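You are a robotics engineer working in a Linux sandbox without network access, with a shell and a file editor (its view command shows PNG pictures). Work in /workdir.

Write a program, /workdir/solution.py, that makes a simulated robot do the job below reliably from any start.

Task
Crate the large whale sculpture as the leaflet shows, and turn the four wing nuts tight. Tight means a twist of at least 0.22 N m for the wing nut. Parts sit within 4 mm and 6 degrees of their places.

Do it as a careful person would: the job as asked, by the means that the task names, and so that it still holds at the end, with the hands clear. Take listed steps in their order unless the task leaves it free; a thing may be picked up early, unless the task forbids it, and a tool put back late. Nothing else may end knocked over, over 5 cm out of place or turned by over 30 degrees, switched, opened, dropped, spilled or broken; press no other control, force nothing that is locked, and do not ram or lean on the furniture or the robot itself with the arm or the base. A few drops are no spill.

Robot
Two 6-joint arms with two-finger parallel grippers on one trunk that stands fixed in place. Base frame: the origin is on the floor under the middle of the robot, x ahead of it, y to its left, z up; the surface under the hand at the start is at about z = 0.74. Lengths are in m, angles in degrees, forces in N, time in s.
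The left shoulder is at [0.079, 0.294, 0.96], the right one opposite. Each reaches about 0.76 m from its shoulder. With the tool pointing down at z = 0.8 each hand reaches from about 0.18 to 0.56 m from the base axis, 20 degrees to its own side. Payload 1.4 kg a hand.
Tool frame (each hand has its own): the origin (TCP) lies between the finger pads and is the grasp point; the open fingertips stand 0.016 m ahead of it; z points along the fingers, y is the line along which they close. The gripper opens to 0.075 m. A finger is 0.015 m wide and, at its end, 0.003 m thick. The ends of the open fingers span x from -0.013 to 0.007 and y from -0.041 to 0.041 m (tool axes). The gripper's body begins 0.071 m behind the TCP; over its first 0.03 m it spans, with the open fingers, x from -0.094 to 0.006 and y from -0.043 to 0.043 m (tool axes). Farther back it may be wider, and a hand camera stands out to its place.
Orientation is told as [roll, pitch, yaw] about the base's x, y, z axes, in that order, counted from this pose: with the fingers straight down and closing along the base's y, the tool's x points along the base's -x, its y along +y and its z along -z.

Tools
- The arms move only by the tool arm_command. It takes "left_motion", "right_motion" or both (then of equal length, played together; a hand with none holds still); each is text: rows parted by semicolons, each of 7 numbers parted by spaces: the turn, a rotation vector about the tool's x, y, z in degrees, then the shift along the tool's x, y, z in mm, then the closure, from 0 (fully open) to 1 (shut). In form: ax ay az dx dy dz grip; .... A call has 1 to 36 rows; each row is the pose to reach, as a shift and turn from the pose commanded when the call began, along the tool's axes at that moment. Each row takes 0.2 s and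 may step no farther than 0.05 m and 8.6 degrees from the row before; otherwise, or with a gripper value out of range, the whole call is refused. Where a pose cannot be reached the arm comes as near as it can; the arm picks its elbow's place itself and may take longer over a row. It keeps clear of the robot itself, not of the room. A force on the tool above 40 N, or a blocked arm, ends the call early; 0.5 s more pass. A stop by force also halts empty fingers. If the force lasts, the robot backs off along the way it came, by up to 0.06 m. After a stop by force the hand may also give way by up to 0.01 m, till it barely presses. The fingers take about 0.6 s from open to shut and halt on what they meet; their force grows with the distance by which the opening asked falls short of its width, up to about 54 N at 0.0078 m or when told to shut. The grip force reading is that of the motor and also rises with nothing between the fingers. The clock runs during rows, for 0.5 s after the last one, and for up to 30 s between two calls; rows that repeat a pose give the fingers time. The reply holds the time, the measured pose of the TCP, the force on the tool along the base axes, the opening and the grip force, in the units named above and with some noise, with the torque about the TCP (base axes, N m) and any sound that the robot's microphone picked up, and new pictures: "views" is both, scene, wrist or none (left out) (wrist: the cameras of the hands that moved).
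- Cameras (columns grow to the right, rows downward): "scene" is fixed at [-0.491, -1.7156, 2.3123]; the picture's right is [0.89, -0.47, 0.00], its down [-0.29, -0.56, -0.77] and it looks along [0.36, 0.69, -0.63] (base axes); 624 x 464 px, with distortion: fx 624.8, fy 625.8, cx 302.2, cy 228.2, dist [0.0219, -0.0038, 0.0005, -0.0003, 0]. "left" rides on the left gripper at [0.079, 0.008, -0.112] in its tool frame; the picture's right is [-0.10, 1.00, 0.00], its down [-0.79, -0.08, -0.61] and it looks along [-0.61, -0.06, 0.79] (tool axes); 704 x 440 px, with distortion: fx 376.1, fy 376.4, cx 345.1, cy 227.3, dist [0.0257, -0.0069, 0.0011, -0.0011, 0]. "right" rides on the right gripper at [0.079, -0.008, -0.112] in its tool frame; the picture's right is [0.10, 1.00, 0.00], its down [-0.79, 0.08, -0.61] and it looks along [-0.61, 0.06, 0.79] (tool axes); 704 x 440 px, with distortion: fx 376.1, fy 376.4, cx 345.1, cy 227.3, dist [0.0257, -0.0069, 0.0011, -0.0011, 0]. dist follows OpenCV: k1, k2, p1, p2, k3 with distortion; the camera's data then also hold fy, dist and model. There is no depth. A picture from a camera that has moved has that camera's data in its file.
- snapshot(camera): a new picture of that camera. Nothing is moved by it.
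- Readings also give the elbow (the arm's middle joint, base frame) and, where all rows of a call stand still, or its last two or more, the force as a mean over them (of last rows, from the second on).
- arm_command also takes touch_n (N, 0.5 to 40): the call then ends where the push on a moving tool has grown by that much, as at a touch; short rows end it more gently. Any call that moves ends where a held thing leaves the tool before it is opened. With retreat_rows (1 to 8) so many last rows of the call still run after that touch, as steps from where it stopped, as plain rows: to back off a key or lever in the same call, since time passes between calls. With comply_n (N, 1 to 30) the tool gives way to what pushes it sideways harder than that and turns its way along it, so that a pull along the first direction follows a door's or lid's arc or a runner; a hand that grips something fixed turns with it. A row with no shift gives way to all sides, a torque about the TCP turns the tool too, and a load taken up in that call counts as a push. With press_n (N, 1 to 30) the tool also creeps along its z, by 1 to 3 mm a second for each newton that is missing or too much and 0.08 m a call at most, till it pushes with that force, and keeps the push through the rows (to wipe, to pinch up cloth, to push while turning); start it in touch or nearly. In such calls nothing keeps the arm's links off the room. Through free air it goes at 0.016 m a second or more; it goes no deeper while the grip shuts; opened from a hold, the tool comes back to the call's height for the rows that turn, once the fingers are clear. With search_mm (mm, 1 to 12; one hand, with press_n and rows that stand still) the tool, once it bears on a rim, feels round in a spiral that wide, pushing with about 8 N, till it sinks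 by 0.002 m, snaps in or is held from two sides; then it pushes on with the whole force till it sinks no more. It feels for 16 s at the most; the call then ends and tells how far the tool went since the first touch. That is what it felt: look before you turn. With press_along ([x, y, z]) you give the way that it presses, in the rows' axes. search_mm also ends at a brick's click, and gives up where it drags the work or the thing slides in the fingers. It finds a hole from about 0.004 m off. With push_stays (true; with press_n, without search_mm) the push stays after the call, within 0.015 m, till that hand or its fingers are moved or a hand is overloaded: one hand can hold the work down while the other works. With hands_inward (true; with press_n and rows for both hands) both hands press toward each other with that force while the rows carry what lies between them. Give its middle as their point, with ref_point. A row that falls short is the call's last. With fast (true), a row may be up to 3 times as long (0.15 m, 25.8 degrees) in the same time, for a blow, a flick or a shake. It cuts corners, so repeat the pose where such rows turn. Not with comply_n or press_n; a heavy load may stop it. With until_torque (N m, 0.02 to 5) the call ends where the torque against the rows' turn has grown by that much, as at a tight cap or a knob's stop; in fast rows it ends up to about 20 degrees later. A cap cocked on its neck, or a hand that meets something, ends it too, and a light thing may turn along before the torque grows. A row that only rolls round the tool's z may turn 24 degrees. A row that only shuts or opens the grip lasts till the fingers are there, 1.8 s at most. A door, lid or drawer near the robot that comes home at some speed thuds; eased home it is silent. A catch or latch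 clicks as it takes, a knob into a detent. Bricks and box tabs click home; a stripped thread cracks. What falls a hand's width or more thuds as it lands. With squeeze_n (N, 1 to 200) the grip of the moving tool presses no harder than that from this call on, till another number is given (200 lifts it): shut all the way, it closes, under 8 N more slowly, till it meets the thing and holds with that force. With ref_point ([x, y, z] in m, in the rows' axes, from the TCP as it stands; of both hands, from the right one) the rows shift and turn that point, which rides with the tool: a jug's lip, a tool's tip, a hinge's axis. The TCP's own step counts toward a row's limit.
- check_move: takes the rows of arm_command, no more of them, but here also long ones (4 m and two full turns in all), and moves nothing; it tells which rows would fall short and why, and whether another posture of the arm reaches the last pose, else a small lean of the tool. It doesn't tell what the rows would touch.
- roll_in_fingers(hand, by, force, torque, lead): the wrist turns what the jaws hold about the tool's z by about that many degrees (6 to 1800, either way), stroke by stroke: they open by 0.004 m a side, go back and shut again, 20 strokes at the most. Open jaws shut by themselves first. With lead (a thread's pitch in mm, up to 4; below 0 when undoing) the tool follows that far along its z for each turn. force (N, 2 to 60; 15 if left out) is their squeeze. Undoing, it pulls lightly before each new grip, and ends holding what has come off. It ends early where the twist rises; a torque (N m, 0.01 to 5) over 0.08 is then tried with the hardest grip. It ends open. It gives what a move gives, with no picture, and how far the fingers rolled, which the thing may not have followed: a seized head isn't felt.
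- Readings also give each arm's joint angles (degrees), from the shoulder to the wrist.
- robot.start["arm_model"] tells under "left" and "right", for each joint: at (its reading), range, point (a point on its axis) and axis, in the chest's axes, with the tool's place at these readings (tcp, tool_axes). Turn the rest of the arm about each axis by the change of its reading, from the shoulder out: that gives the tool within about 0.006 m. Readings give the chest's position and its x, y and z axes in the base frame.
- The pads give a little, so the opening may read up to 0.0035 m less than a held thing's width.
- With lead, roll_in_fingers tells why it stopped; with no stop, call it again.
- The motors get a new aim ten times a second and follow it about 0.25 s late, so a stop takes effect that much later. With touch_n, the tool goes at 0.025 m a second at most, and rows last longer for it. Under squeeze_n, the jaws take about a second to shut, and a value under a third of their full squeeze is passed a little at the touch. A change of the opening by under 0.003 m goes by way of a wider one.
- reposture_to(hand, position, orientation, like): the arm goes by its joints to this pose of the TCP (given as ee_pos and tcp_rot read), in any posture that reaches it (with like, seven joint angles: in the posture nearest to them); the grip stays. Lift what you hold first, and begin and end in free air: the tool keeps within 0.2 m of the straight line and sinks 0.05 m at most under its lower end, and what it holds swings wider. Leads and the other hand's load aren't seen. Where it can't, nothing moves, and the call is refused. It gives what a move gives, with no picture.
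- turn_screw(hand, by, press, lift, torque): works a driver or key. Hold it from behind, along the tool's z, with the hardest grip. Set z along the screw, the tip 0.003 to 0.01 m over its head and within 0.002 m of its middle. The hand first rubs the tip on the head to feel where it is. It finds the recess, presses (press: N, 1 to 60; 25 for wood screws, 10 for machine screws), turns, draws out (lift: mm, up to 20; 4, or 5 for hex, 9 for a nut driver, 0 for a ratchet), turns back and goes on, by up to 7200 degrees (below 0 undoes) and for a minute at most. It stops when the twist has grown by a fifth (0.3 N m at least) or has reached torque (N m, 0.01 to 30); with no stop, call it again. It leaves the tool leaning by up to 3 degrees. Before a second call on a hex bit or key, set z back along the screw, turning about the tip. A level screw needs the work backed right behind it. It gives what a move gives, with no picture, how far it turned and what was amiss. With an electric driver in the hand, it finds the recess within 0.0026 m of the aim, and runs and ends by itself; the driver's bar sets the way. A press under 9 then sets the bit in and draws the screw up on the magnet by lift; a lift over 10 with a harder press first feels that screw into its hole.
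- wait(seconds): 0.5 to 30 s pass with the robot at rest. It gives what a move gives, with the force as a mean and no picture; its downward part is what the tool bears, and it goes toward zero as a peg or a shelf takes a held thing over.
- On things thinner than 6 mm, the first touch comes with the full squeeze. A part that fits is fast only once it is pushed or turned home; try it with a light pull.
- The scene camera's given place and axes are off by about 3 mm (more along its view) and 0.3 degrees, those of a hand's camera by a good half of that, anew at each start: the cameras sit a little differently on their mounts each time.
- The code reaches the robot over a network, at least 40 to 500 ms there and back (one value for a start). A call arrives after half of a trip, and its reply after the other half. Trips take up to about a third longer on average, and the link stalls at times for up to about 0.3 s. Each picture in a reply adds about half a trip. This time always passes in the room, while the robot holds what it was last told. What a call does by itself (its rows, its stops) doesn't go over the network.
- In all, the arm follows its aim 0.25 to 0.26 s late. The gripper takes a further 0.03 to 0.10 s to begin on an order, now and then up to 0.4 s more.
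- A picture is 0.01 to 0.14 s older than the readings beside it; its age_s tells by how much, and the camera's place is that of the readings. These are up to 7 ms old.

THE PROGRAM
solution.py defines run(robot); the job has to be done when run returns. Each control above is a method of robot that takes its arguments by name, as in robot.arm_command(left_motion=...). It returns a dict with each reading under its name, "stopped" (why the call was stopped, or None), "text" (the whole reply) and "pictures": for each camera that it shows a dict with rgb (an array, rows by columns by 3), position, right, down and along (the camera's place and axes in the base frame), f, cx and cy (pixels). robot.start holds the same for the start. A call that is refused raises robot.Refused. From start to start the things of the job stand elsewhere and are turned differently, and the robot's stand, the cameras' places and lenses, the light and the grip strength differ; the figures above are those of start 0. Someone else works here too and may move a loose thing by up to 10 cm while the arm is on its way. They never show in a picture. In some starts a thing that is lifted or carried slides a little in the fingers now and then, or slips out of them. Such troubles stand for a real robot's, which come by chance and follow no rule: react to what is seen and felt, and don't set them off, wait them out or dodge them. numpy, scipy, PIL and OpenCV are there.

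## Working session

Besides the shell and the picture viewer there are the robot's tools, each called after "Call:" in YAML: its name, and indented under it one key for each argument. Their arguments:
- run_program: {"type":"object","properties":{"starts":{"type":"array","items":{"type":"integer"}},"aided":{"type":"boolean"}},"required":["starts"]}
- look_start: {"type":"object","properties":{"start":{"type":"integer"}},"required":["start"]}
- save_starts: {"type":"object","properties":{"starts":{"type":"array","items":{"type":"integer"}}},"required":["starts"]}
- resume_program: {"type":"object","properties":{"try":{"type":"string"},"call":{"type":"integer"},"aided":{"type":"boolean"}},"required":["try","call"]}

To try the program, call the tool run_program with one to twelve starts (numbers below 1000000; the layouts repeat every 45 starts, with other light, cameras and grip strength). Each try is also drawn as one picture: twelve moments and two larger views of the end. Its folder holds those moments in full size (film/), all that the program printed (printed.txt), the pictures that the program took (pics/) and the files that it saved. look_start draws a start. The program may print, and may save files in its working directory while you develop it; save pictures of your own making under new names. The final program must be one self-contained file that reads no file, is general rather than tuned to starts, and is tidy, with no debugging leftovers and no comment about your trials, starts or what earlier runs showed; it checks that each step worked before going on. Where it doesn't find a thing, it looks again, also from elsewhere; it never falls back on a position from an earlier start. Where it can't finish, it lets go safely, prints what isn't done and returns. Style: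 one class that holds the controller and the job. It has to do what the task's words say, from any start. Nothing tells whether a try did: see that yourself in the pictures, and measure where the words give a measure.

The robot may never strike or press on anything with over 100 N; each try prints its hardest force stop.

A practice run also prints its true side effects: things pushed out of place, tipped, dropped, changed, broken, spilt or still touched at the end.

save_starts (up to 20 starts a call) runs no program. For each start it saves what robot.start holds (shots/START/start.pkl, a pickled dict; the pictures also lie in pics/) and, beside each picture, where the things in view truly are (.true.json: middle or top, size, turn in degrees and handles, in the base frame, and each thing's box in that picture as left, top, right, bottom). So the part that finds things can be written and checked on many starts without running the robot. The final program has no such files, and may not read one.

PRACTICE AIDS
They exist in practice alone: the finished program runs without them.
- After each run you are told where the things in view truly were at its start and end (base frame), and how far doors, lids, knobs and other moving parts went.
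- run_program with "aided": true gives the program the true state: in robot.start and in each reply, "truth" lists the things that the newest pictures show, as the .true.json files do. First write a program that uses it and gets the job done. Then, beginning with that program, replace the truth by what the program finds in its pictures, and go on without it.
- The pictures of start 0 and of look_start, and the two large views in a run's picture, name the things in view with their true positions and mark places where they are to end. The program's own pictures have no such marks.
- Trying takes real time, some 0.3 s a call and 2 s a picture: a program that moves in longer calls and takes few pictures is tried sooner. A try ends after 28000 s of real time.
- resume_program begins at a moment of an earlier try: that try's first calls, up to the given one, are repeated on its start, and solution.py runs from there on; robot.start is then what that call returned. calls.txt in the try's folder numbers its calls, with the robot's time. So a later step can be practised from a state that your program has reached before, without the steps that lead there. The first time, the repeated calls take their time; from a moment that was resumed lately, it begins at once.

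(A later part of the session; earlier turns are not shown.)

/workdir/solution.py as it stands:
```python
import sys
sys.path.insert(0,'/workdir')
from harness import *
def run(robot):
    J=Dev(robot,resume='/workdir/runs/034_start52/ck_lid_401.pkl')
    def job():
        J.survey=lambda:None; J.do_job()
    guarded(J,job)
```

```bash
cd /workdir && cat src/h_plan.py && cat mock.py
```

```text
    # ------------------------------------------------------------ choosing grasps

    def reach_costs(self, arm, tools, rise, care):
        """How awkward it is to hold something at these tool poses, to lift it by rise and to back off from it.
        With more care, postures near the ends of the joints' range cost more."""
        costs = np.full(tools.shape[:-2], np.inf)
        wrists = apply(tools, (-0.044, 0, -0.1663))
        some = ((tools[..., 2, 2] < 0.1) & (apply(tools, (0.083, 0, -0.118))[..., 2] > (TABLE + 15) * MM)
                & (norm(wrists - self.frames(arm)[0][:3, 3]) < 0.62))
        some[some] = np.isfinite(strain(joints_for(arm.side, inv(self.root(arm)) @ tools[some]), -12))
        if some.any():
            rise = np.broadcast_to(rise, some.shape)[some]
            poses = np.array([tools[some], shifted(tools[some], np.outer(rise, EZ)), tools[some] @ pose(EZ * -STANDOFF)])
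            postures = self.readings_for(arm, poses)
            twisted = np.abs(postures - postures[0]).max((0, 2)) > 60 * DEG
            worst = strain(postures).max(0)
            costs[some] = np.where(twisted, np.inf, worst + care * worst ** 2 + 0.5 * (1 + tools[some][:, 2, 2]))
        return costs

    def room_costs(self, arm, tools, openings, rise, scenery):
        """How tight it is for the hand at these tool poses, on the way to them and on the way up from them."""
        poses = [tools @ pose(EZ * -back) for back in np.linspace(0, STANDOFF, 4)]
        poses += [shifted(tools, np.outer(rise * up, EZ)) for up in np.linspace(0, 1, 2 + int(rise.max() / 0.02))[1:]]
        openings = openings - np.where(np.arange(len(poses)) < 4, 0, PLAY)[:, None]
        gaps = self.clearance(arm, self.readings_for(arm, np.array(poses)), openings, scenery, beside=PARKED).min(0)
        return np.where(gaps > 1 * MM, 2 * np.maximum(1 - gaps / (8 * MM), 0) ** 2, np.inf)

    def make_table(self, thing, arms, tools, openings, rise, extra, care=1):
        """Choices of a tool pose, in rows and columns; the room for the hand is checked only for the promising ones."""
        arms, openings, rise, extra = (np.broadcast_to(a, tools.shape[:2]) for a in (arms, openings, rise, extra))
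        table = Record(thing=thing, arms=arms, tools=tools, openings=openings, rise=rise, costs=extra.copy(),
                       checked=np.zeros(arms.shape, bool))
        for a, arm in enumerate(self.arms):
            own = (arms == a) & np.isfinite(extra)
            table.costs[own] += self.reach_costs(arm, tools[own], rise[own], care)
        return table

    def cheapest(self, tables, extra=0.0, without=()):
        """The column for which the tables' best rows cost the least together: that cost, the column and those rows."""
        while True:
            totals = extra + sum(table.costs.min(0) for table in tables)
            columns = np.argsort(totals)[:min(30, np.isfinite(totals).sum())]
            if not len(columns):
                return np.inf, 0, [0] * len(tables)
            rows = [table.costs[:, columns].argmin(0) for table in tables]
            if all(table.checked[row[0], columns[0]] for table, row in zip(tables, rows)):
                return totals[columns[0]], columns[0], [row[0] for row in rows]
            for table, row in zip(tables, rows):
                self.check_room(table, row, columns, without)

    def check_room(self, table, rows, columns, without=()):
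        for a, arm in enumerate(self.arms):
            own = (table.arms[rows, columns] == a) & ~table.checked[rows, columns]
            at = rows[own], columns[own]
            if own.any():
                scenery = self.obstacles(table.thing, *without)
                table.costs[at] += self.room_costs(arm, table.tools[at], table.openings[at], table.rise[at], scenery)
                table.checked[at] = True

    def lift_of(self, thing):
        """How far straight up a thing has to be taken to be free."""
        shape, heights = thing.part.shape, np.arange(5, 140, 5) * MM
        points = apply(self.where(thing), np.vstack([shape.edges[::4, :3], shape.tubes[::4, :3]])) + heights[:, None, None] * EZ
        near = gaps_to(self.scenery(thing), points, 0.0, 5 * MM).min(1) < 4 * MM
        return max(20 * MM, heights[near].max(initial=0) + 8 * MM)

    def ways_out(self, thing):
        """The table for picking a thing up: a row for each skew, a column for each arm and grasp."""
        part, tools, openings, extra = thing.part, [], [], []
        for skew in [skew for skew in part.skews if norm((thing.T[:3, :3] @ skew)[:2]) < 31 * DEG]:
            G = pose(part.pinches, turn(skew)) @ shifted(part.grasps, -part.pinches)
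            opening = np.minimum(part.widths + PLAY + norm(skew) * 0.045, OPEN)
            middles, radii = spread_hand(self.right.balls, opening - 0.5 * PLAY)
            clear = (gaps_to([(part.shape, pose())], apply(G, middles), radii, 1 * MM).min(1) > 0) | (norm(skew) == 0)
            clear &= (np.abs(skew) < part.most_skew + 0.1 * DEG).all(1)
            turned = thing.T @ G @ inv(part.grasps)
            if norm(skew) and abs(thing.T[2, :3] @ unit(skew)) > 0.9:
                corners = apply(turned[clear], part.shape.edges[::12, :3])
                clear[clear] = gaps_to(self.obstacles(thing), corners, 0.0, 5 * MM).min(1, initial=1.0) > 2 * MM
            tools.append(thing.T @ G)
            openings.append(opening)
            extra.append(np.where(clear, norm(skew) * 5 + (norm(skew) > 0), np.inf))
        return self.make_table(thing, np.repeat([0, 1], len(part.grasps)), np.tile(tools, (1, 2, 1, 1)), np.tile(openings, 2),
                               self.lift_of(thing), np.tile(extra + part.costs, 2) + thing.grudges)

    def ways_in(self, thing, seat):
        """The table for putting a thing in its seat: a row for each way round and each pose at which it may be let go."""
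        part = thing.part
        turns = about(2, np.arange(0, 180, 15) * DEG) if part is self.kit.nut else [pose()]
        ends = [Record(way=T @ twin, drop=drop, lean=lean) for drop, lean in seat.releases for T in turns for twin in part.twins]
        targets = np.array([self.in_mouth(seat.T, seat, end.drop - seat.rise, end.lean) @ end.way for end in ends])
        drops, leans = np.array([[[end.drop], [abs(end.lean)]] for end in ends]).transpose(1, 0, 2)
        extra = drops / (20 * MM) + (drops > 0) + leans / (3 * DEG) + np.tile(np.where(part.rough, np.inf, part.costs), 2)
        table = self.make_table(thing, np.repeat([0, 1], len(part.grasps)), np.tile(targets[:, None] @ part.grasps, (1, 2, 1, 1)),
                                np.tile(part.widths + PLAY, 2), seat.rise - drops + 8 * MM, extra, care=8)
        table.ends = ends
        return table

    @staticmethod
    def in_mouth(T, seat, height, lean):
        """The pose of a part whose seat is at T, at a height over the seat's mouth and leaning on its rim."""
        return shifted(T, EZ * seat.rise) @ about(0, lean) @ pose(EZ * height)

    def make_move(self, cost, out, column, **goal):
        """A move that picks a thing up and takes it to a seat, to a spot or to the other hand."""
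        row = np.where(out.checked, out.costs, np.inf)[:, column].argmin()
        return Record(cost=cost, thing=out.thing, arm=self.arms[out.arms[row, column]], opening=out.openings[row, column],
                      reach=inv(out.thing.T) @ out.tools[row, column], grasp=column % len(out.thing.part.grasps),
                      lift=out.rise[row, column], **{"seat": None, "spot": None, "meeting": None, **goal})

    def move_to_seat(self, out, seat, way):
        cost, column, rows = self.cheapest([out, way])
        return self.make_move(cost, out, column, seat=seat, end=way.ends[rows[1]])

    def spots(self, thing):
        """Poses at which the thing could stand for a while, with the cost of each."""
        shape = thing.part.shape
        places = grid(np.array([(self.bench[0, 0] + 0.04, -0.42), (0.2, 0.46)]), 25 * MM, TABLE * MM)
        tries = shifted(about(2, np.arange(0, 360, 15) * DEG), places[:, None]).reshape(-1, 4, 4)
        skin = np.vstack([shape.core[:10], shape.edges[::1 + len(shape.edges) // 40, :3]])
        for points in (skin[:4], skin):
            points = apply(tries, points)
            gaps = np.minimum(gaps_to([(self.room, pose()), *self.obstacles(thing)], points, 0.0, 30 * MM),
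                              points[..., 0] - self.bench[0, 0] - 10 * MM).min(1)
            tries, gaps = tries[gaps > 10 * MM], gaps[gaps > 10 * MM]
        return tries, 1 - gaps / (30 * MM)

    def good_columns(self, table, count=12):
        """For each arm, some well-differing columns of a table that have room for the hand."""
        columns = np.flatnonzero(np.isfinite(table.costs.min(0)))
        for _ in range(3):
            self.check_room(table, table.costs[:, columns].argmin(0), columns)
        costs, grasps = np.where(table.checked, table.costs, np.inf).min(0), table.thing.part.grasps
        return [a * len(grasps) + k for a, own in enumerate(costs.reshape(2, -1)) for k in varied(grasps, own, count)]

    def move_to_spot(self, out, ways, firsts=None, shun=None):
        """The first of two moves to the seats of ways, with the thing put down between them.
        With no ways: a move to where it is easy to reach, and out of the way of the point shun."""
        thing, part = out.thing, out.thing.part
        spots, extra = self.spots(thing)
        firsts = firsts or self.good_columns(out)
        halves = [[(column, np.where(out.checked, out.costs, np.inf)[:, column].min()) for column in firsts],
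                  [(column, way.costs[:, column].min()) for way in ways for column in self.good_columns(way, 8)]]
        if not ways:
            halves.pop()
            extra = extra + 8 * np.min([norm(spots[:, :2, 3] - self.frames(arm)[0][:2, 3]) for arm in self.arms], 0)
        if shun is not None:
            extra = extra + np.where(norm(spots[:, :3, 3] - shun) < 0.22, np.inf, 0)
        if not all(halves) or not len(spots):
            return Record(cost=np.inf)
        tables = []
        for half in halves:
            columns, costs = map(np.array, zip(*half))
            arms, grasps = np.divmod(columns, len(part.grasps))
            tables.append(self.make_table(thing, arms[:, None], spots @ part.grasps[grasps, None], part.widths[grasps, None] + 2 * PLAY,
                                          20 * MM, (costs + 0.5 * part.costs[grasps])[:, None]))
        cost, spot, rows = self.cheapest(tables, extra)
        return self.make_move(cost + (9 if self.is_slat(part) else 3), out, firsts[rows[0]], spot=spots[spot])

    def move_by_hands(self, out, seats, ways):
        """A move in which one hand picks a thing up and passes it to the other, which takes it to one of the seats."""
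        part, count = out.thing.part, len(out.thing.part.grasps)
        firsts = np.array(self.good_columns(out, 14), int)
        seconds = [(k, column) for k, way in enumerate(ways) for column in self.good_columns(way, 28)]
        if not len(firsts) or not seconds:
            return Record(cost=np.inf)
        columns, meetings = np.r_[firsts, [column for _, column in seconds]], self.meetings(part)
        own = np.r_[np.where(out.checked, out.costs, np.inf).min(0)[firsts], [ways[k].costs[:, c].min() for k, c in seconds]]
        arms, grasps = np.divmod(columns, count)
        costs = own[:, None] + self.make_table(out.thing, arms[:, None], meetings @ part.grasps[grasps, None], 0.0, 0.0, 0.0).costs
        options = []
        for i in range(len(firsts)):
            for j in np.flatnonzero(arms != arms[i]):
                if j >= len(firsts) and np.isfinite(totals := costs[i] + costs[j]).any():
                    options += [(totals[m], i, j, m) for m in np.argsort(totals)[:2] if np.isfinite(totals[m])]
        apart = {}
        for cost, i, j, m in sorted(options):
            giver, taker = self.arms[arms[i]], self.arms[arms[j]]
            if (i, j) not in apart:
                apart[i, j] = self.hands_apart(part, giver, grasps[i], grasps[j])
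            if apart[i, j]:
                q, p = (self.readings_for(arm, meetings[m] @ part.grasps[grasps[k]]) for arm, k in ((giver, i), (taker, j)))
                if min(self.clearance(giver, q, 0.02, self.obstacles(), beside=p),
                       self.clearance(taker, p, 0.02, self.obstacles(), beside=q)) > -12 * MM:
                    k, column = seconds[j - len(firsts)]
                    return self.make_move(cost + 3, out, firsts[i], meeting=meetings[m], second=grasps[j], seat=seats[k],
                                          end=ways[k].ends[ways[k].costs[:, column].argmin()])
        return Record(cost=np.inf)

    def meetings(self, part):
        """Poses of a part, in the air before the robot, at which it could pass from hand to hand."""
        turns = Rotation.random(700, random_state=0).as_matrix()
        middle = np.mean([self.frames(arm)[0][:3, 3] for arm in self.arms], 0) * (1, 1, 0)
        return np.concatenate([pose(middle + place - turns @ part.shape.middle, turns)
                               for place in ((0.28, 0, 0.19), (0.28, 0.09, 0.17), (0.36, 0.03, 0.22))])

    def hands_apart(self, part, giver, first, second):
        """Whether two hands can hold a part by these grasps together, and each come and go while the other holds it."""
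        hands = []
        for arm, k in ((giver, first), (self.other(giver), second)):
            middles, radii = spread_hand(arm.balls, part.widths[k] + np.array([0, PLAY, PLAY]))
            hands.append((apply(part.grasps[k] @ pose(np.outer((0, 0.3, 1), EZ) * -STANDOFF), middles), radii))
        (a, ra), (b, rb) = hands
        wanted = (ra + np.where(ra > 7 * MM, 6, 2) * MM)[:, None] + rb + np.where(rb > 7 * MM, 6, 2) * MM
        return all((cdist(a[i], b[j]) > wanted).all() for i, j in ((0, 0), (0, 1), (0, 2), (1, 0), (2, 0)))

    def spot_for(self, arm):
        """A pose on the bench at which the arm can stand the thing that it holds."""
        thing = arm.held
        spots, extra = self.spots(thing)
        spots = np.concatenate([spots @ twin for twin in thing.part.twins])
        tools = self.tool_for(arm, shifted(spots, EZ * 5 * MM))
        table = self.make_table(thing, int(arm is self.right), tools[None], thing.width + 2 * PLAY, 20 * MM, 0.0)
        far = 4 * norm(spots[:, :2, 3] - self.frames(arm)[0][:2, 3]) + norm(spots[:, :3, 3] - self.where(thing)[:3, 3])
        cost, spot, _ = self.cheapest([table], np.resize(extra, len(spots)) + far)
        if not np.isfinite(cost):
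            raise RuntimeError("there is no room to put the " + thing.part.name + " down")
        return spots[spot]

    def move_blocker(self, thing):
        """A move that takes away a loose neighbour which keeps the hands from the thing."""
        for other in sorted(self.things, key=lambda other: norm(other.T[:3, 3] - thing.T[:3, 3]))[1:5]:
            if len(other.part.grasps) and not other.seat and np.isfinite(self.cheapest([self.ways_out(thing)], 0, [other])[0]):
                move = self.move_to_spot(self.ways_out(other), [], shun=thing.T[:3, 3])
                if np.isfinite(move.cost):
                    return move
        return Record(cost=np.inf)

    def plan(self, seats):
        """The next move toward filling these seats, which all take the same part."""
        outs = [self.ways_out(thing) for thing in self.of_kind(seats[0].part) if not thing.seat]
        ways = [self.ways_in(outs[0].thing, seat) for seat in seats]
        for out in outs:
            out.ways = [Record(**{**vars(way), "thing": out.thing, "costs": way.costs.copy(), "checked": way.checked.copy()})
                        for way in ways]
        moves = [[self.move_to_seat(out, seat, way) for seat, way in zip(seats, out.ways)] for out in outs]
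        pairs = zip(*linear_sum_assignment([[min(move.cost, 9) for move in row] for row in moves]))
        best = min((moves[i][j] for i, j in pairs), key=lambda move: move.cost - 4 * (move.seat.T[0, 3] > 0))
        if self.is_slat(seats[0].part) and best.cost > 8:
            best = min([best] + [self.move_by_hands(out, seats, out.ways) for out in outs], key=lambda move: move.cost)
        if best.cost > 6:
            best = min([best] + [self.move_to_spot(out, out.ways) for out in outs], key=lambda move: move.cost)
        for out in outs:
            if not np.isfinite(best.cost) and any(np.isfinite(way.costs.min()) for way in out.ways):
                best = self.move_to_spot(out, []) if np.isfinite(self.cheapest([out])[0]) else self.move_blocker(out.thing)
        return best

    def plan_ahead(self, seats, later):
        """A move, if one is needed, that fetches a part of a later step before these seats are filled and bar the way to it."""
        ghosts = [(seat.part.shape, seat.T) for seat in seats]
        for seat in {id(seat.part): seat for seat in later}.values():
            for thing in [thing for thing in self.of_kind(seat.part) if not thing.seat and not thing.lost]:
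                out = self.ways_out(thing)
                if np.isfinite(self.cheapest([out])[0]):
                    firsts = self.good_columns(out)
                    try:
                        self.ghosts = ghosts
                        if not np.isfinite(self.cheapest([self.ways_out(thing)])[0]):
                            self.ghosts = [(other.part.shape, other.T) for step in self.steps.values() for other in step
                                           if not other.done and not among(other.part, (seat.part, self.kit.nut))]
                            move = self.move_to_spot(out, [self.ways_in(thing, seat)], firsts)
                            if np.isfinite(move.cost):
                                return move
                    finally:
                        self.ghosts = []
        return None
# kinematic smoke test: real planning/motion code, perfect arms, no vision
from show import *
import sim, traceback
_R=Run('036_start91',sim.KIT); _S=_R.state('survey')
class Mock(Crater):
    def __init__(s,J,verbose=False):
        vars(s).update(vars(J)); s.robot=Record(Refused=KeyError); s.n=0; s.expect=0; s.verbose=verbose; s.out=[]; s.tw=0; s.low=99; s.hang=True
        for a,b in zip(s.arms,_S.arms):
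            a.lens=b.lens; a.mount=b.mount; a.lookouts=lookouts(a.side); a.aim=chain(a.side,a.q)[6]; a.force=np.zeros(3); a.torque=np.zeros(3); a.mat=None
        s.P=np.eye(len(s.P))*1e-8
    def call(s,control,**a): s.n+=1; return dict(text='',stopped=None)
    def send(s,arm,aims,grip=None,**o):
        assert np.isfinite(aims).all()
        g0=arm.grip; r=Crater.send(s,arm,aims,grip,**o)
        if abs(arm.grip-g0)>1e-6: arm.width=max((1-arm.grip)*OPEN,s.expect if s.closing else 0)
        return r
    closing=False
    def set_opening(s,arm,width,**o):
        s.closing=width==0; r=Crater.set_opening(s,arm,width,**o); s.closing=False; return r
    def drive(s,arm,rows,*a,**k):
        r=Crater.drive(s,arm,rows,*a,**k); rows=np.array(rows)
        over=np.maximum(LIMITS[0]-rows,rows-LIMITS[1]).max()/DEG
        if over>1.5: s.out.append('LIM%.0f@%s'%(over,s.caller()))
        gap=s.clearance(arm,rows,arm.width,s.obstacles(*s.target)).min()/MM
        if gap<-1.5:
            o=s.other(arm); far=np.radians([-90,-22,106,78,90,0]); g2=s.clearance(arm,rows,arm.width,[],beside=far).min()/MM; g3=s.clearance(arm,rows,arm.width,s.obstacles(*s.target),beside=far).min()/MM
            kind='self' if g2<gap+0.1 else 'thing' if g3<gap+0.1 else 'arm'
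            if not(kind=='arm' and gap>-15 and 'hand_over' in s.caller()) and not('is_caught' in s.caller() and gap>-3): s.out.append('HIT%.0f%s@%s'%(gap,kind,s.caller()))
        arm.q=np.clip(rows[-1],*LIMITS); arm.sag=np.zeros(6); return r
    target=[]
    def caller(s): return '.'.join([f.name for f in traceback.extract_stack() if f.filename=='all.py' and f.name not in('follow','slide','bear','bear_down','drive','do_job','do_step','advance','carry')][-2:])
    def learn_sag(s,*a): pass
    def picture(s,arm): s.n+=1; return Record(arm=arm,T=s.tool(arm)@arm.mount)
    def track(s,*a,**k): return Record(found=True,share=1.0,seen=100)
    def masks_for(s,*a): return None
    def support(s,views,shape,tries,*a): return np.zeros(len(tries))
    def search(s,views,thing,cov,guesses=(),likely=None):
        if likely is not None:
            high=(apply(thing.T,thing.part.shape.middle)-apply(likely,thing.part.shape.middle))[2]
            thing.T=likely@pose(EZ*high*0.5)@about(1,0.06) if high>0.03 and s.hang else likely
        return True
    def pick(s,m): s.expect=m.thing.part.widths[m.grasp]-0.0007; s.target=[m.thing]; Crater.pick(s,m)
    def hand_over(s,g,meet,k): s.expect=g.held.part.widths[k]-0.0007; Crater.hand_over(s,g,meet,k)
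    def is_caught(s,arm): Crater.is_caught(s,arm); return True
    def screw_down(s,seat): s.expect=0.0147; s.tw=0; s.target=[seat.thing]; Crater.screw_down(s,seat)
    def twist(s,arm,nut): s.tw+=1; return 0.05+max(s.tw-20,0)*0.1
    def see_nut(s,arm,nut): Crater.see_nut(s,arm,nut); nut.T=shifted(nut.seat.T,-EZ*0.0062*(s.tw>20)); return True
    def tamp(s,t,seat): a=Crater.tamp(s,t,seat); s.out.append('tamp-'+a.name[0]); return a
    def post_helper(s,arm,*a):
        c=Crater.post_helper(s,arm,*a)
        if len(c)<2 and arm.held.part is not s.kit.nut: s.out.append('nohelp')
        return c
    def carry(s,m):
        s.out.append('\n   '*s.verbose+m.thing.part.name[:2]+':'+H.describe(m)); Crater.carry(s,m)
    def advance(s,seats):
        try: Crater.advance(s,seats)
        except (RuntimeError,LookupError) as e: s.out.append('!!(%s@%s)'%(e,'.'.join(f.name for f in traceback.extract_tb(e.__traceback__)[-4:-1]))); raise
    def survey(s): pass
    def refind(s,t): t.lost=False
def run_mock(J,verbose=False):
    M=Mock(J,verbose); import io,contextlib; f=io.StringIO()
    with contextlib.redirect_stdout(f):
        try: M.do_job()
        except Exception: M.out.append(traceback.format_exc())
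    ok='whale is crated' in f.getvalue()
    o=M.out if verbose else [x if x[2]!=':' else x.split(':')[0]+':'+x.split(':')[1] for k,x in enumerate(M.out) if x[2]!=':' or (k+1<len(M.out) and M.out[k+1][2]!=':')]
    return ok,M,o
if __name__=='__main__':
    for i in eval(sys.argv[1]):
        t=time.time()
        J=Run(i,sim.KIT).state('survey') if isinstance(i,str) else sim.world(i)
        if isinstance(i,str): J.steps=make_steps(J.kit)
        ok,M,o=run_mock(J,len(sys.argv)>2); print(i,'OK' if ok else 'FAIL','%.0fs'%(time.time()-t),M.n,*o,flush=True)
```

```bash
cd /workdir && python build.py noscrew && timeout 500 python mock.py "[12,'036_start91']" 2>&1 | tail -20
```

```text
12 OK 41s 691 lo:r42/42v75L tamp-r
036_start91 OK 50s 622
```

Call:
run_program:
  starts: [102,103,104,105,106,107,108,109,110,111,112,113]
  aided: true

```text
start 102: the program ran to its end; ended at 1259 s after 616 calls; force stops 0; side effects: none; picture: runs/039_start102/film.png
truly, at the start (base frame, m): foam cradle middle [0.669, -0.251, 0.758], turned -174.0 degrees; foam cradle middle [0.686, -0.35, 0.758], turned -165.0 degrees; large whale sculpture middle [0.657, 0.091, 0.761], turned 104.0 degrees; corner post middle [0.58, -0.384, 0.787], turned -54.0 degrees; corner post middle [0.644, -0.409, 0.787], turned -2.0 degrees; corner post middle [0.507, -0.339, 0.787], turned 73.0 degrees; corner post middle [0.407, -0.356, 0.787], turned 165.0 degrees; long slat middle [0.46, 0.135, 0.768], turned 1.0 degrees; long slat middle [0.46, 0.101, 0.768], turned 1.0 degrees; long slat middle [0.461, 0.067, 0.768], turned 1.0 degrees; long slat middle [0.462, 0.033, 0.768], turned 1.0 degrees; short slat middle [0.483, 0.31, 0.768], turned 5.0 degrees; short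 slat middle [0.486, 0.276, 0.768], turned 5.0 degrees; short slat middle [0.489, 0.242, 0.768], turned 5.0 degrees; short slat middle [0.492, 0.208, 0.768], turned 5.0 degrees; crate lid middle [0.466, -0.567, 0.756], turned 11.0 degrees
truly, at the end (base frame, m): foam cradle middle [0.508, -0.14, 0.779], turned 0.0 degrees; large whale sculpture middle [0.508, -0.162, 0.801], turned -90.0 degrees; corner post middle [0.445, -0.044, 0.808], turned -89.0 degrees; corner post middle [0.445, -0.28, 0.808], turned -1.0 degrees; corner post middle [0.571, -0.28, 0.808], turned 91.0 degrees; corner post middle [0.571, -0.044, 0.808], turned -180.0 degrees; long slat middle [0.571, -0.162, 0.788], turned 90.0 degrees; long slat middle [0.571, -0.162, 0.833], turned 90.0 degrees; long slat middle [0.445, -0.162, 0.833], turned 90.0 degrees; long slat middle [0.445, -0.162, 0.788], turned 90.0 degrees; short slat middle [0.507, -0.281, 0.833], turned 180.0 degrees; short slat middle [0.509, -0.044, 0.833], turned -1.0 degrees; short slat middle [0.508, -0.044, 0.788], turned 0.0 degrees; short slat middle [0.508, -0.28, 0.788], turned 0.0 degrees; crate lid middle [0.509, -0.161, 0.872], turned 90.0 degrees; wing nut middle [0.571, -0.044, 0.881], turned 151.0 degrees
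The whale is crated and the four wing nuts are tight.
[616 1259] end cpu 165 wall 2755

start 103: the program ran to its end; ended at 1144 s after 548 calls; force stops 0; side effects: none; picture: runs/039_start103/film.png
truly, at the start (base frame, m): foam cradle middle [0.615, 0.031, 0.758], turned 107.0 degrees; foam cradle middle [0.569, -0.21, 0.758], turned -93.0 degrees; large whale sculpture middle [0.656, 0.192, 0.761], turned -110.0 degrees; corner post middle [0.272, -0.43, 0.787], turned -53.0 degrees; corner post middle [0.381, -0.364, 0.787], turned 97.0 degrees; corner post middle [0.585, -0.36, 0.787], turned 129.0 degrees; corner post middle [0.626, -0.419, 0.787], turned -47.0 degrees; long slat middle [0.443, 0.135, 0.768], turned -3.0 degrees; long slat middle [0.441, 0.101, 0.768], turned -3.0 degrees; long slat middle [0.439, 0.067, 0.768], turned -3.0 degrees; long slat middle [0.437, 0.033, 0.768], turned -3.0 degrees; short slat middle [0.387, 0.322, 0.768], turned -6.0 degrees; short slat middle [0.384, 0.288, 0.768], turned -6.0 degrees; short slat middle [0.38, 0.254, 0.768], turned -6.0 degrees; short slat middle [0.376, 0.221, 0.768], turned -6.0 degrees; crate lid middle [0.492, -0.575, 0.756], turned 5.0 degrees
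truly, at the end (base frame, m): foam cradle middle [0.459, -0.226, 0.779], turned 180.0 degrees; large whale sculpture middle [0.459, -0.164, 0.801], turned -89.0 degrees; corner post middle [0.395, -0.28, 0.808], turned 0.0 degrees; corner post middle [0.522, -0.28, 0.808], turned 89.0 degrees; corner post middle [0.522, -0.044, 0.808], turned 178.0 degrees; corner post middle [0.396, -0.044, 0.808], turned -89.0 degrees; long slat middle [0.396, -0.162, 0.833], turned -90.0 degrees; long slat middle [0.522, -0.162, 0.833], turned 90.0 degrees; long slat middle [0.396, -0.162, 0.788], turned 90.0 degrees; long slat middle [0.522, -0.162, 0.788], turned -90.0 degrees; short slat middle [0.459, -0.28, 0.833], turned -180.0 degrees; short slat middle [0.46, -0.043, 0.833], turned 0.0 degrees; short slat middle [0.458, -0.28, 0.788], turned -180.0 degrees; short slat middle [0.458, -0.043, 0.788], turned 0.0 degrees; crate lid middle [0.459, -0.161, 0.872], turned 90.0 degrees; wing nut middle [0.522, -0.044, 0.881], turned 66.0 degrees
whale: the whale sits askew in the fingers
The whale is crated and the four wing nuts are tight.
[548 1144] end cpu 147 wall 2437

start 104: the program ran to its end; ended at 1233 s after 571 calls; force stops 0; side effects: none; picture: runs/039_start104/film.png
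truly, at the start (base frame, m): foam cradle middle [0.563, -0.117, 0.758], turned -86.0 degrees; foam cradle middle [0.49, -0.3, 0.758], turned 13.0 degrees; large whale sculpture middle [0.619, 0.294, 0.761], turned -110.0 degrees; corner post middle [0.285, -0.071, 0.787], turned 48.0 degrees; corner post middle [0.56, -0.231, 0.787], turned 172.0 degrees; corner post middle [0.56, -0.049, 0.787], turned 76.0 degrees; corner post middle [0.619, -0.29, 0.787], turned -118.0 degrees; long slat middle [0.331, 0.228, 0.768], turned 6.0 degrees; long slat middle [0.335, 0.194, 0.768], turned 6.0 degrees; long slat middle [0.338, 0.161, 0.768], turned 6.0 degrees; long slat middle [0.341, 0.127, 0.768], turned 6.0 degrees; short slat middle [0.441, 0.41, 0.768], turned -5.0 degrees; short slat middle [0.439, 0.376, 0.768], turned -5.0 degrees; short slat middle [0.436, 0.342, 0.768], turned -5.0 degrees; short slat middle [0.433, 0.308, 0.768], turned -5.0 degrees; crate lid middle [0.495, -0.425, 0.756], turned -178.0 degrees
truly, at the end (base frame, m): foam cradle middle [0.409, -0.04, 0.779], turned 0.0 degrees; foam cradle middle [0.408, -0.127, 0.779], turned 0.0 degrees; large whale sculpture middle [0.409, -0.062, 0.802], turned -90.0 degrees; corner post middle [0.471, -0.181, 0.808], turned 90.0 degrees; corner post middle [0.345, -0.18, 0.808], turned 0.0 degrees; corner post middle [0.472, 0.055, 0.808], turned 180.0 degrees; long slat middle [0.345, -0.062, 0.833], turned 90.0 degrees; long slat middle [0.471, -0.063, 0.833], turned -90.0 degrees; long slat middle [0.345, -0.062, 0.788], turned -90.0 degrees; long slat middle [0.472, -0.063, 0.788], turned 90.0 degrees; short slat middle [0.408, -0.18, 0.788], turned 0.0 degrees; short slat middle [0.409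, -0.18, 0.833], turned -1.0 degrees; short slat middle [0.409, 0.055, 0.833], turned 0.0 degrees; short slat middle [0.409, 0.055, 0.788], turned 0.0 degrees; crate lid middle [0.408, -0.061, 0.872], turned 90.0 degrees; wing nut middle [0.345, -0.18, 0.881], turned -96.0 degrees
upper slats: the long slat does not go into its place
The whale is crated and the four wing nuts are tight.
[571 1233] end cpu 147 wall 2666

start 105: the program ran to its end; ended at 323 s after 155 calls; force stops 8, the hardest at 52 N; side effects: crate cradle is still touched; picture: runs/039_start105/film.png
truly, at the start (base frame, m): foam cradle middle [0.49, 0.068, 0.758], turned -180.0 degrees; foam cradle middle [0.478, -0.358, 0.758], turned -119.0 degrees; large whale sculpture middle [0.62, 0.201, 0.761], turned 136.0 degrees; corner post middle [0.246, -0.184, 0.787], turned 13.0 degrees; corner post middle [0.361, -0.368, 0.787], turned 69.0 degrees; corner post middle [0.228, -0.486, 0.787], turned 46.0 degrees; corner post middle [0.641, -0.262, 0.787], turned 9.0 degrees; long slat middle [0.313, 0.139, 0.768], turned 0.0 degrees; long slat middle [0.314, 0.105, 0.768], turned 0.0 degrees; long slat middle [0.314, 0.071, 0.768], turned 0.0 degrees; long slat middle [0.314, 0.037, 0.768], turned 0.0 degrees; short slat middle [0.288, 0.325, 0.768], turned -5.0 degrees; short slat middle [0.285, 0.291, 0.768], turned -5.0 degrees; short slat middle [0.282, 0.257, 0.768], turned -5.0 degrees; short slat middle [0.279, 0.223, 0.768], turned -5.0 degrees; crate lid middle [0.47, -0.531, 0.756], turned -169.0 degrees
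truly, at the end (base frame, m): foam cradle middle [0.266, -0.329, 1.043], turned 173.0 degrees; foam cradle middle [0.322, -0.374, 0.798], turned -101.0 degrees; large whale sculpture middle [0.62, 0.201, 0.761], turned 136.0 degrees; corner post middle [0.246, -0.184, 0.787], turned 13.0 degrees; corner post middle [0.379, -0.396, 0.754], turned 44.0 degrees; corner post middle [0.237, -0.513, 0.787], turned -12.0 degrees; corner post middle [0.641, -0.262, 0.787], turned 9.0 degrees; long slat middle [0.313, 0.139, 0.768], turned 0.0 degrees; long slat middle [0.314, 0.105, 0.768], turned 0.0 degrees; long slat middle [0.314, 0.071, 0.768], turned 0.0 degrees; long slat middle [0.314, 0.037, 0.768], turned 0.0 degrees; short slat middle [0.288, 0.325, 0.768], turned -5.0 degrees; short slat middle [0.285, 0.291, 0.768], turned -5.0 degrees; short slat middle [0.282, 0.257, 0.768], turned -5.0 degrees; short slat middle [0.279, 0.223, 0.768], turned -5.0 degrees; crate lid middle [0.47, -0.531, 0.756], turned -169.0 degrees
cradles: the cradle does not go into its place
cradles: the right arm was stopped with the cradle
cradles: the right arm was stopped with the cradle
cradles: the right arm was stopped with the cradle
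cradles: the right arm was stopped with the cradle
cradles: the right arm was stopped with the cradle
cradles: the right arm was stopped with the cradle
cradles: the right arm was stopped with the cradle
Giving up: the cradles could not be put right
Standing clear: the right arm was stopped with the cradle
Not done: cradles, whale, posts, lower slats, upper slats, lid, wing nuts
[155 323] end cpu 44 wall 841

start 106: the program ran to its end; ended at 201 s after 90 calls; force stops 0; side effects: none; picture: runs/039_start106/film.png
truly, at the start (base frame, m): foam cradle middle [0.674, 0.144, 0.758], turned -15.0 degrees; foam cradle middle [0.717, -0.215, 0.758], turned 59.0 degrees; large whale sculpture middle [0.755, 0.301, 0.761], turned 77.0 degrees; corner post middle [0.427, -0.18, 0.787], turned 46.0 degrees; corner post middle [0.398, -0.281, 0.787], turned -128.0 degrees; corner post middle [0.433, 0.028, 0.787], turned 86.0 degrees; corner post middle [0.758, -0.155, 0.787], turned -3.0 degrees; long slat middle [0.486, 0.231, 0.768], turned 2.0 degrees; long slat middle [0.488, 0.197, 0.768], turned 2.0 degrees; long slat middle [0.489, 0.163, 0.768], turned 2.0 degrees; long slat middle [0.491, 0.129, 0.768], turned 2.0 degrees; short slat middle [0.494, 0.429, 0.768], turned 22.0 degrees; short slat middle [0.506, 0.397, 0.768], turned 22.0 degrees; short slat middle [0.519, 0.366, 0.768], turned 22.0 degrees; short slat middle [0.532, 0.334, 0.768], turned 22.0 degrees; crate lid middle [0.532, -0.477, 0.756], turned -27.0 degrees
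truly, at the end (base frame, m): foam cradle middle [0.558, -0.04, 0.779], turned 0.0 degrees; foam cradle middle [0.558, -0.126, 0.779], turned 0.0 degrees; large whale sculpture middle [0.755, 0.301, 0.761], turned 77.0 degrees; corner post middle [0.427, -0.18, 0.787], turned 46.0 degrees; corner post middle [0.398, -0.281, 0.787], turned -128.0 degrees; corner post middle [0.433, 0.028, 0.787], turned 86.0 degrees; corner post middle [0.758, -0.155, 0.787], turned -3.0 degrees; long slat middle [0.486, 0.231, 0.768], turned 2.0 degrees; long slat middle [0.488, 0.197, 0.768], turned 2.0 degrees; long slat middle [0.489, 0.163, 0.768], turned 2.0 degrees; long slat middle [0.491, 0.129, 0.768], turned 2.0 degrees; short slat middle [0.494, 0.429, 0.768], turned 22.0 degrees; short slat middle [0.506, 0.397, 0.768], turned 22.0 degrees; short slat middle [0.519, 0.366, 0.768], turned 22.0 degrees; short slat middle [0.532, 0.334, 0.768], turned 22.0 degrees; crate lid middle [0.532, -0.477, 0.756], turned -27.0 degrees
Giving up: no hand can bring a whale to its place
Not done: whale, posts, lower slats, upper slats, lid, wing nuts
[90 201] end cpu 37 wall 476

start 107: the program ran to its end; ended at 1376 s after 582 calls; force stops 0; side effects: none; picture: runs/039_start107/film.png
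truly, at the start (base frame, m): foam cradle middle [0.665, 0.077, 0.758], turned -56.0 degrees; foam cradle middle [0.53, -0.282, 0.758], turned -14.0 degrees; large whale sculpture middle [0.617, 0.233, 0.761], turned 7.0 degrees; corner post middle [0.39, -0.285, 0.787], turned -147.0 degrees; corner post middle [0.278, -0.44, 0.787], turned 103.0 degrees; corner post middle [0.576, -0.128, 0.787], turned 88.0 degrees; corner post middle [0.287, -0.197, 0.787], turned -150.0 degrees; long slat middle [0.39, 0.233, 0.768], turned -2.0 degrees; long slat middle [0.389, 0.199, 0.768], turned -2.0 degrees; long slat middle [0.388, 0.165, 0.768], turned -2.0 degrees; long slat middle [0.386, 0.131, 0.768], turned -2.0 degrees; short slat middle [0.406, 0.422, 0.768], turned 17.0 degrees; short slat middle [0.416, 0.39, 0.768], turned 17.0 degrees; short slat middle [0.426, 0.357, 0.768], turned 17.0 degrees; short slat middle [0.436, 0.325, 0.768], turned 17.0 degrees; crate lid middle [0.594, -0.443, 0.756], turned -2.0 degrees
truly, at the end (base frame, m): foam cradle middle [0.458, -0.039, 0.779], turned 0.0 degrees; large whale sculpture middle [0.458, -0.064, 0.801], turned -90.0 degrees; corner post middle [0.395, -0.18, 0.808], turned 1.0 degrees; corner post middle [0.395, 0.056, 0.808], turned -90.0 degrees; corner post middle [0.521, -0.18, 0.808], turned 91.0 degrees; corner post middle [0.521, 0.056, 0.808], turned 180.0 degrees; long slat middle [0.395, -0.061, 0.788], turned -90.0 degrees; long slat middle [0.395, -0.061, 0.833], turned -90.0 degrees; long slat middle [0.521, -0.061, 0.833], turned 90.0 degrees; long slat middle [0.521, -0.062, 0.788], turned 90.0 degrees; short slat middle [0.459, 0.056, 0.833], turned 0.0 degrees; short slat middle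 [0.459, -0.179, 0.833], turned 0.0 degrees; short slat middle [0.458, 0.056, 0.788], turned 0.0 degrees; short slat middle [0.457, -0.18, 0.788], turned 0.0 degrees; crate lid middle [0.459, -0.062, 0.872], turned 90.0 degrees; wing nut middle [0.395, 0.056, 0.881], turned 58.0 degrees
The whale is crated and the four wing nuts are tight.
[582 1376] end cpu 244 wall 2795

start 108: the program ran to its end; ended at 1128 s after 551 calls; force stops 0; side effects: none; picture: runs/039_start108/film.png
truly, at the start (base frame, m): foam cradle middle [0.717, -0.04, 0.758], turned 138.0 degrees; foam cradle middle [0.686, 0.107, 0.758], turned 85.0 degrees; large whale sculpture middle [0.689, 0.258, 0.761], turned -81.0 degrees; corner post middle [0.527, -0.25, 0.787], turned 62.0 degrees; corner post middle [0.377, -0.172, 0.787], turned -78.0 degrees; corner post middle [0.713, -0.297, 0.787], turned 169.0 degrees; corner post middle [0.405, -0.257, 0.787], turned 126.0 degrees; long slat middle [0.462, 0.223, 0.768], turned -1.0 degrees; long slat middle [0.462, 0.189, 0.768], turned -1.0 degrees; long slat middle [0.461, 0.155, 0.768], turned -1.0 degrees; long slat middle [0.461, 0.121, 0.768], turned -1.0 degrees; short slat middle [0.488, 0.443, 0.768], turned 8.0 degrees; short slat middle [0.492, 0.409, 0.768], turned 8.0 degrees; short slat middle [0.497, 0.375, 0.768], turned 8.0 degrees; short slat middle [0.501, 0.342, 0.768], turned 8.0 degrees; crate lid middle [0.506, -0.409, 0.756], turned -166.0 degrees
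truly, at the end (base frame, m): foam cradle middle [0.508, -0.127, 0.779], turned 180.0 degrees; foam cradle middle [0.508, -0.04, 0.779], turned 180.0 degrees; large whale sculpture middle [0.508, -0.063, 0.801], turned -90.0 degrees; corner post middle [0.445, -0.181, 0.808], turned 0.0 degrees; corner post middle [0.445, 0.055, 0.808], turned -90.0 degrees; corner post middle [0.571, 0.055, 0.808], turned -179.0 degrees; corner post middle [0.571, -0.181, 0.808], turned 90.0 degrees; long slat middle [0.445, -0.063, 0.788], turned -90.0 degrees; long slat middle [0.445, -0.063, 0.833], turned -90.0 degrees; long slat middle [0.571, -0.063, 0.788], turned 90.0 degrees; long slat middle [0.571, -0.063, 0.833], turned 90.0 degrees; short slat middle [0.509, -0.181, 0.833], turned 0.0 degrees; short slat middle [0.507, 0.054, 0.833], turned 0.0 degrees; short slat middle [0.507, 0.055, 0.788], turned 0.0 degrees; short slat middle [0.508, -0.181, 0.788], turned 0.0 degrees; crate lid middle [0.509, -0.062, 0.872], turned -90.0 degrees
posts: there is no clear way for the left arm
The whale is crated and the four wing nuts are tight.
[551 1128] end cpu 166 wall 2454

start 109: the program ran to its end; ended at 1110 s after 542 calls; force stops 0; side effects: none; picture: runs/039_start109/film.png
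truly, at the start (base frame, m): foam cradle middle [0.558, -0.154, 0.758], turned 67.0 degrees; foam cradle middle [0.568, -0.052, 0.758], turned 88.0 degrees; large whale sculpture middle [0.557, 0.119, 0.761], turned -80.0 degrees; corner post middle [0.256, -0.296, 0.787], turned 117.0 degrees; corner post middle [0.579, -0.401, 0.787], turned -111.0 degrees; corner post middle [0.551, -0.259, 0.787], turned 28.0 degrees; corner post middle [0.359, -0.421, 0.787], turned 143.0 degrees; long slat middle [0.346, 0.121, 0.768], turned 6.0 degrees; long slat middle [0.35, 0.087, 0.768], turned 6.0 degrees; long slat middle [0.353, 0.053, 0.768], turned 6.0 degrees; long slat middle [0.356, 0.019, 0.768], turned 6.0 degrees; short slat middle [0.313, 0.331, 0.768], turned 17.0 degrees; short slat middle [0.322, 0.298, 0.768], turned 17.0 degrees; short slat middle [0.332, 0.266, 0.768], turned 17.0 degrees; short slat middle [0.342, 0.233, 0.768], turned 17.0 degrees; crate lid middle [0.412, -0.583, 0.756], turned 9.0 degrees
truly, at the end (base frame, m): foam cradle middle [0.408, -0.227, 0.779], turned 0.0 degrees; foam cradle middle [0.408, -0.14, 0.779], turned 0.0 degrees; large whale sculpture middle [0.408, -0.162, 0.802], turned -90.0 degrees; corner post middle [0.471, -0.281, 0.808], turned 90.0 degrees; corner post middle [0.345, -0.044, 0.808], turned -90.0 degrees; corner post middle [0.345, -0.28, 0.808], turned 0.0 degrees; corner post middle [0.471, -0.044, 0.808], turned -179.0 degrees; long slat middle [0.344, -0.162, 0.833], turned 90.0 degrees; long slat middle [0.345, -0.162, 0.788], turned 90.0 degrees; long slat middle [0.471, -0.162, 0.788], turned -90.0 degrees; long slat middle [0.471, -0.164, 0.833], turned -90.0 degrees; short slat middle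 [0.408, -0.28, 0.833], turned 180.0 degrees; short slat middle [0.407, -0.044, 0.833], turned 0.0 degrees; short slat middle [0.409, -0.044, 0.788], turned 0.0 degrees; short slat middle [0.408, -0.28, 0.788], turned 0.0 degrees; crate lid middle [0.408, -0.162, 0.872], turned 90.0 degrees
The whale is crated and the four wing nuts are tight.
[542 1110] end cpu 137 wall 2424

start 110: the program ran to its end; ended at 1108 s after 515 calls; force stops 0; side effects: none; picture: runs/039_start110/film.png
truly, at the start (base frame, m): foam cradle middle [0.507, 0.052, 0.758], turned -48.0 degrees; foam cradle middle [0.579, -0.035, 0.758], turned -40.0 degrees; large whale sculpture middle [0.61, 0.212, 0.761], turned 113.0 degrees; corner post middle [0.544, -0.225, 0.787], turned 28.0 degrees; corner post middle [0.23, -0.488, 0.787], turned -68.0 degrees; corner post middle [0.635, -0.184, 0.787], turned -12.0 degrees; corner post middle [0.576, -0.282, 0.787], turned 139.0 degrees; long slat middle [0.339, 0.127, 0.768], turned 3.0 degrees; long slat middle [0.341, 0.093, 0.768], turned 3.0 degrees; long slat middle [0.343, 0.059, 0.768], turned 3.0 degrees; long slat middle [0.345, 0.025, 0.768], turned 3.0 degrees; short slat middle [0.385, 0.308, 0.768], turned 12.0 degrees; short slat middle [0.392, 0.274, 0.768], turned 12.0 degrees; short slat middle [0.399, 0.241, 0.768], turned 12.0 degrees; short slat middle [0.406, 0.208, 0.768], turned 12.0 degrees; crate lid middle [0.544, -0.545, 0.756], turned 165.0 degrees
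truly, at the end (base frame, m): foam cradle middle [0.408, -0.227, 0.779], turned 0.0 degrees; foam cradle middle [0.408, -0.141, 0.779], turned 0.0 degrees; large whale sculpture middle [0.408, -0.164, 0.801], turned -91.0 degrees; corner post middle [0.345, -0.045, 0.808], turned -90.0 degrees; corner post middle [0.345, -0.281, 0.808], turned 0.0 degrees; corner post middle [0.471, -0.281, 0.808], turned 90.0 degrees; corner post middle [0.471, -0.045, 0.808], turned -180.0 degrees; long slat middle [0.345, -0.163, 0.833], turned 90.0 degrees; long slat middle [0.471, -0.163, 0.833], turned 90.0 degrees; long slat middle [0.345, -0.163, 0.788], turned 90.0 degrees; long slat middle [0.471, -0.163, 0.788], turned -90.0 degrees; short slat middle [0.408, -0.045, 0.788], turned 0.0 degrees; short slat middle [0.407, -0.045, 0.833], turned 0.0 degrees; short slat middle [0.408, -0.281, 0.833], turned 0.0 degrees; short slat middle [0.407, -0.281, 0.788], turned 0.0 degrees; crate lid middle [0.408, -0.162, 0.872], turned 90.0 degrees
The whale is crated and the four wing nuts are tight.
[515 1108] end cpu 137 wall 2451

start 111: the program ran to its end; ended at 176 s after 71 calls; force stops 0; side effects: none; picture: runs/039_start111/film.png
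truly, at the start (base frame, m): foam cradle middle [0.58, 0.147, 0.758], turned 59.0 degrees; foam cradle middle [0.549, -0.1, 0.758], turned -112.0 degrees; large whale sculpture middle [0.655, 0.37, 0.761], turned -94.0 degrees; corner post middle [0.581, 0.018, 0.787], turned -145.0 degrees; corner post middle [0.528, -0.429, 0.787], turned 20.0 degrees; corner post middle [0.47, -0.249, 0.787], turned -148.0 degrees; corner post middle [0.311, -0.188, 0.787], turned 39.0 degrees; long slat middle [0.344, 0.288, 0.768], turned 0.0 degrees; long slat middle [0.344, 0.254, 0.768], turned 0.0 degrees; long slat middle [0.344, 0.22, 0.768], turned 0.0 degrees; long slat middle [0.344, 0.186, 0.768], turned 0.0 degrees; short slat middle [0.329, 0.476, 0.768], turned 34.0 degrees; short slat middle [0.348, 0.447, 0.768], turned 34.0 degrees; short slat middle [0.367, 0.419, 0.768], turned 34.0 degrees; short slat middle [0.386, 0.391, 0.768], turned 34.0 degrees; crate lid middle [0.335, -0.464, 0.756], turned 167.0 degrees
truly, at the end (base frame, m): foam cradle middle [0.396, -0.026, 0.774], turned 176.0 degrees; foam cradle middle [0.409, -0.076, 0.779], turned -180.0 degrees; large whale sculpture middle [0.655, 0.37, 0.761], turned -94.0 degrees; corner post middle [0.581, 0.018, 0.787], turned -145.0 degrees; corner post middle [0.528, -0.429, 0.787], turned 20.0 degrees; corner post middle [0.47, -0.249, 0.787], turned -148.0 degrees; corner post middle [0.311, -0.188, 0.787], turned 39.0 degrees; long slat middle [0.344, 0.288, 0.768], turned 0.0 degrees; long slat middle [0.344, 0.254, 0.768], turned 0.0 degrees; long slat middle [0.344, 0.22, 0.768], turned 0.0 degrees; long slat middle [0.344, 0.186, 0.768], turned 0.0 degrees; short slat middle [0.367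, 0.419, 0.768], turned 34.0 degrees; short slat middle [0.386, 0.391, 0.768], turned 34.0 degrees; crate lid middle [0.335, -0.464, 0.756], turned 167.0 degrees; wing nut middle [0.495, 0.164, 0.749], turned -60.0 degrees; wing nut middle [0.298, 0.035, 0.749], turned -99.0 degrees
cradles: the cradle has slipped out of the fingers
Giving up: no hand can bring a cradle to its place
Not done: cradles, whale, posts, lower slats, upper slats, lid, wing nuts
[71 176] end cpu 51 wall 420

start 112: the program ran to its end; ended at 1275 s after 551 calls; force stops 0; side effects: none; picture: runs/039_start112/film.png
truly, at the start (base frame, m): foam cradle middle [0.684, -0.002, 0.758], turned 168.0 degrees; foam cradle middle [0.681, -0.293, 0.758], turned 116.0 degrees; large whale sculpture middle [0.662, 0.196, 0.761], turned -80.0 degrees; corner post middle [0.323, -0.359, 0.787], turned 110.0 degrees; corner post middle [0.41, -0.298, 0.787], turned 131.0 degrees; corner post middle [0.676, -0.215, 0.787], turned -11.0 degrees; corner post middle [0.67, -0.164, 0.787], turned 81.0 degrees; long slat middle [0.423, 0.184, 0.768], turned -4.0 degrees; long slat middle [0.42, 0.15, 0.768], turned -4.0 degrees; long slat middle [0.417, 0.116, 0.768], turned -4.0 degrees; long slat middle [0.415, 0.082, 0.768], turned -4.0 degrees; short slat middle [0.386, 0.364, 0.768], turned -3.0 degrees; short slat middle [0.385, 0.33, 0.768], turned -3.0 degrees; short slat middle [0.383, 0.296, 0.768], turned -3.0 degrees; short slat middle [0.382, 0.262, 0.768], turned -3.0 degrees; crate lid middle [0.582, -0.53, 0.756], turned -155.0 degrees
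truly, at the end (base frame, m): foam cradle middle [0.508, -0.09, 0.779], turned -180.0 degrees; foam cradle middle [0.509, -0.177, 0.779], turned -180.0 degrees; large whale sculpture middle [0.509, -0.113, 0.801], turned -89.0 degrees; corner post middle [0.445, 0.006, 0.809], turned -91.0 degrees; corner post middle [0.571, 0.006, 0.809], turned -180.0 degrees; corner post middle [0.446, -0.231, 0.808], turned 0.0 degrees; corner post middle [0.572, -0.23, 0.809], turned 89.0 degrees; long slat middle [0.572, -0.112, 0.833], turned 90.0 degrees; long slat middle [0.572, -0.112, 0.788], turned 90.0 degrees; long slat middle [0.446, -0.113, 0.833], turned 90.0 degrees; long slat middle [0.446, -0.113, 0.788], turned 90.0 degrees; short slat middle [0.508, 0.005, 0.788], turned 0.0 degrees; short slat middle [0.508, -0.23, 0.833], turned -179.0 degrees; short slat middle [0.508, 0.005, 0.833], turned 0.0 degrees; short slat middle [0.509, -0.231, 0.788], turned -179.0 degrees; crate lid middle [0.509, -0.113, 0.872], turned -90.0 degrees
whale: the whale sits askew in the fingers
whale: the whale is not where it was
lid: the lid is not where it was
wing nuts: the nut has slipped out of the fingers
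Giving up: a nut cannot be found
Not done: wing nuts
[551 1275] end cpu 164 wall 2474

start 113: the program ran to its end; ended at 1298 s after 607 calls; force stops 0; side effects: none; picture: runs/039_start113/film.png
truly, at the start (base frame, m): foam cradle middle [0.629, 0.102, 0.758], turned 120.0 degrees; foam cradle middle [0.674, -0.1, 0.758], turned -12.0 degrees; large whale sculpture middle [0.656, 0.252, 0.761], turned -91.0 degrees; corner post middle [0.67, -0.284, 0.787], turned 153.0 degrees; corner post middle [0.385, -0.238, 0.787], turned 35.0 degrees; corner post middle [0.322, -0.236, 0.787], turned 167.0 degrees; corner post middle [0.587, -0.289, 0.787], turned 116.0 degrees; long slat middle [0.466, 0.184, 0.768], turned 0.0 degrees; long slat middle [0.466, 0.15, 0.768], turned 0.0 degrees; long slat middle [0.465, 0.116, 0.768], turned 0.0 degrees; long slat middle [0.465, 0.082, 0.768], turned 0.0 degrees; short slat middle [0.454, 0.387, 0.768], turned 12.0 degrees; short slat middle [0.461, 0.354, 0.768], turned 12.0 degrees; short slat middle [0.469, 0.32, 0.768], turned 12.0 degrees; short slat middle [0.476, 0.287, 0.768], turned 12.0 degrees; crate lid middle [0.565, -0.533, 0.756], turned 28.0 degrees
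truly, at the end (base frame, m): foam cradle middle [0.508, -0.089, 0.779], turned 180.0 degrees; foam cradle middle [0.508, -0.176, 0.779], turned 0.0 degrees; large whale sculpture middle [0.508, -0.113, 0.801], turned -90.0 degrees; corner post middle [0.572, 0.006, 0.808], turned 180.0 degrees; corner post middle [0.445, -0.23, 0.808], turned -2.0 degrees; corner post middle [0.445, 0.006, 0.808], turned -90.0 degrees; corner post middle [0.571, -0.23, 0.808], turned 91.0 degrees; long slat middle [0.445, -0.112, 0.833], turned -90.0 degrees; long slat middle [0.571, -0.112, 0.788], turned 90.0 degrees; long slat middle [0.571, -0.112, 0.833], turned 90.0 degrees; long slat middle [0.445, -0.113, 0.788], turned 90.0 degrees; short slat middle [0.508, -0.23, 0.833], turned -180.0 degrees; short slat middle [0.509, 0.006, 0.833], turned 0.0 degrees; short slat middle [0.508, -0.23, 0.788], turned 0.0 degrees; short slat middle [0.508, 0.006, 0.788], turned 0.0 degrees; crate lid middle [0.508, -0.112, 0.872], turned 90.0 degrees
lid: the lid is not where it was
wing nuts: the fingers did not get hold of the nut
The whale is crated and the four wing nuts are tight.
[607 1298] end cpu 153 wall 2760
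```

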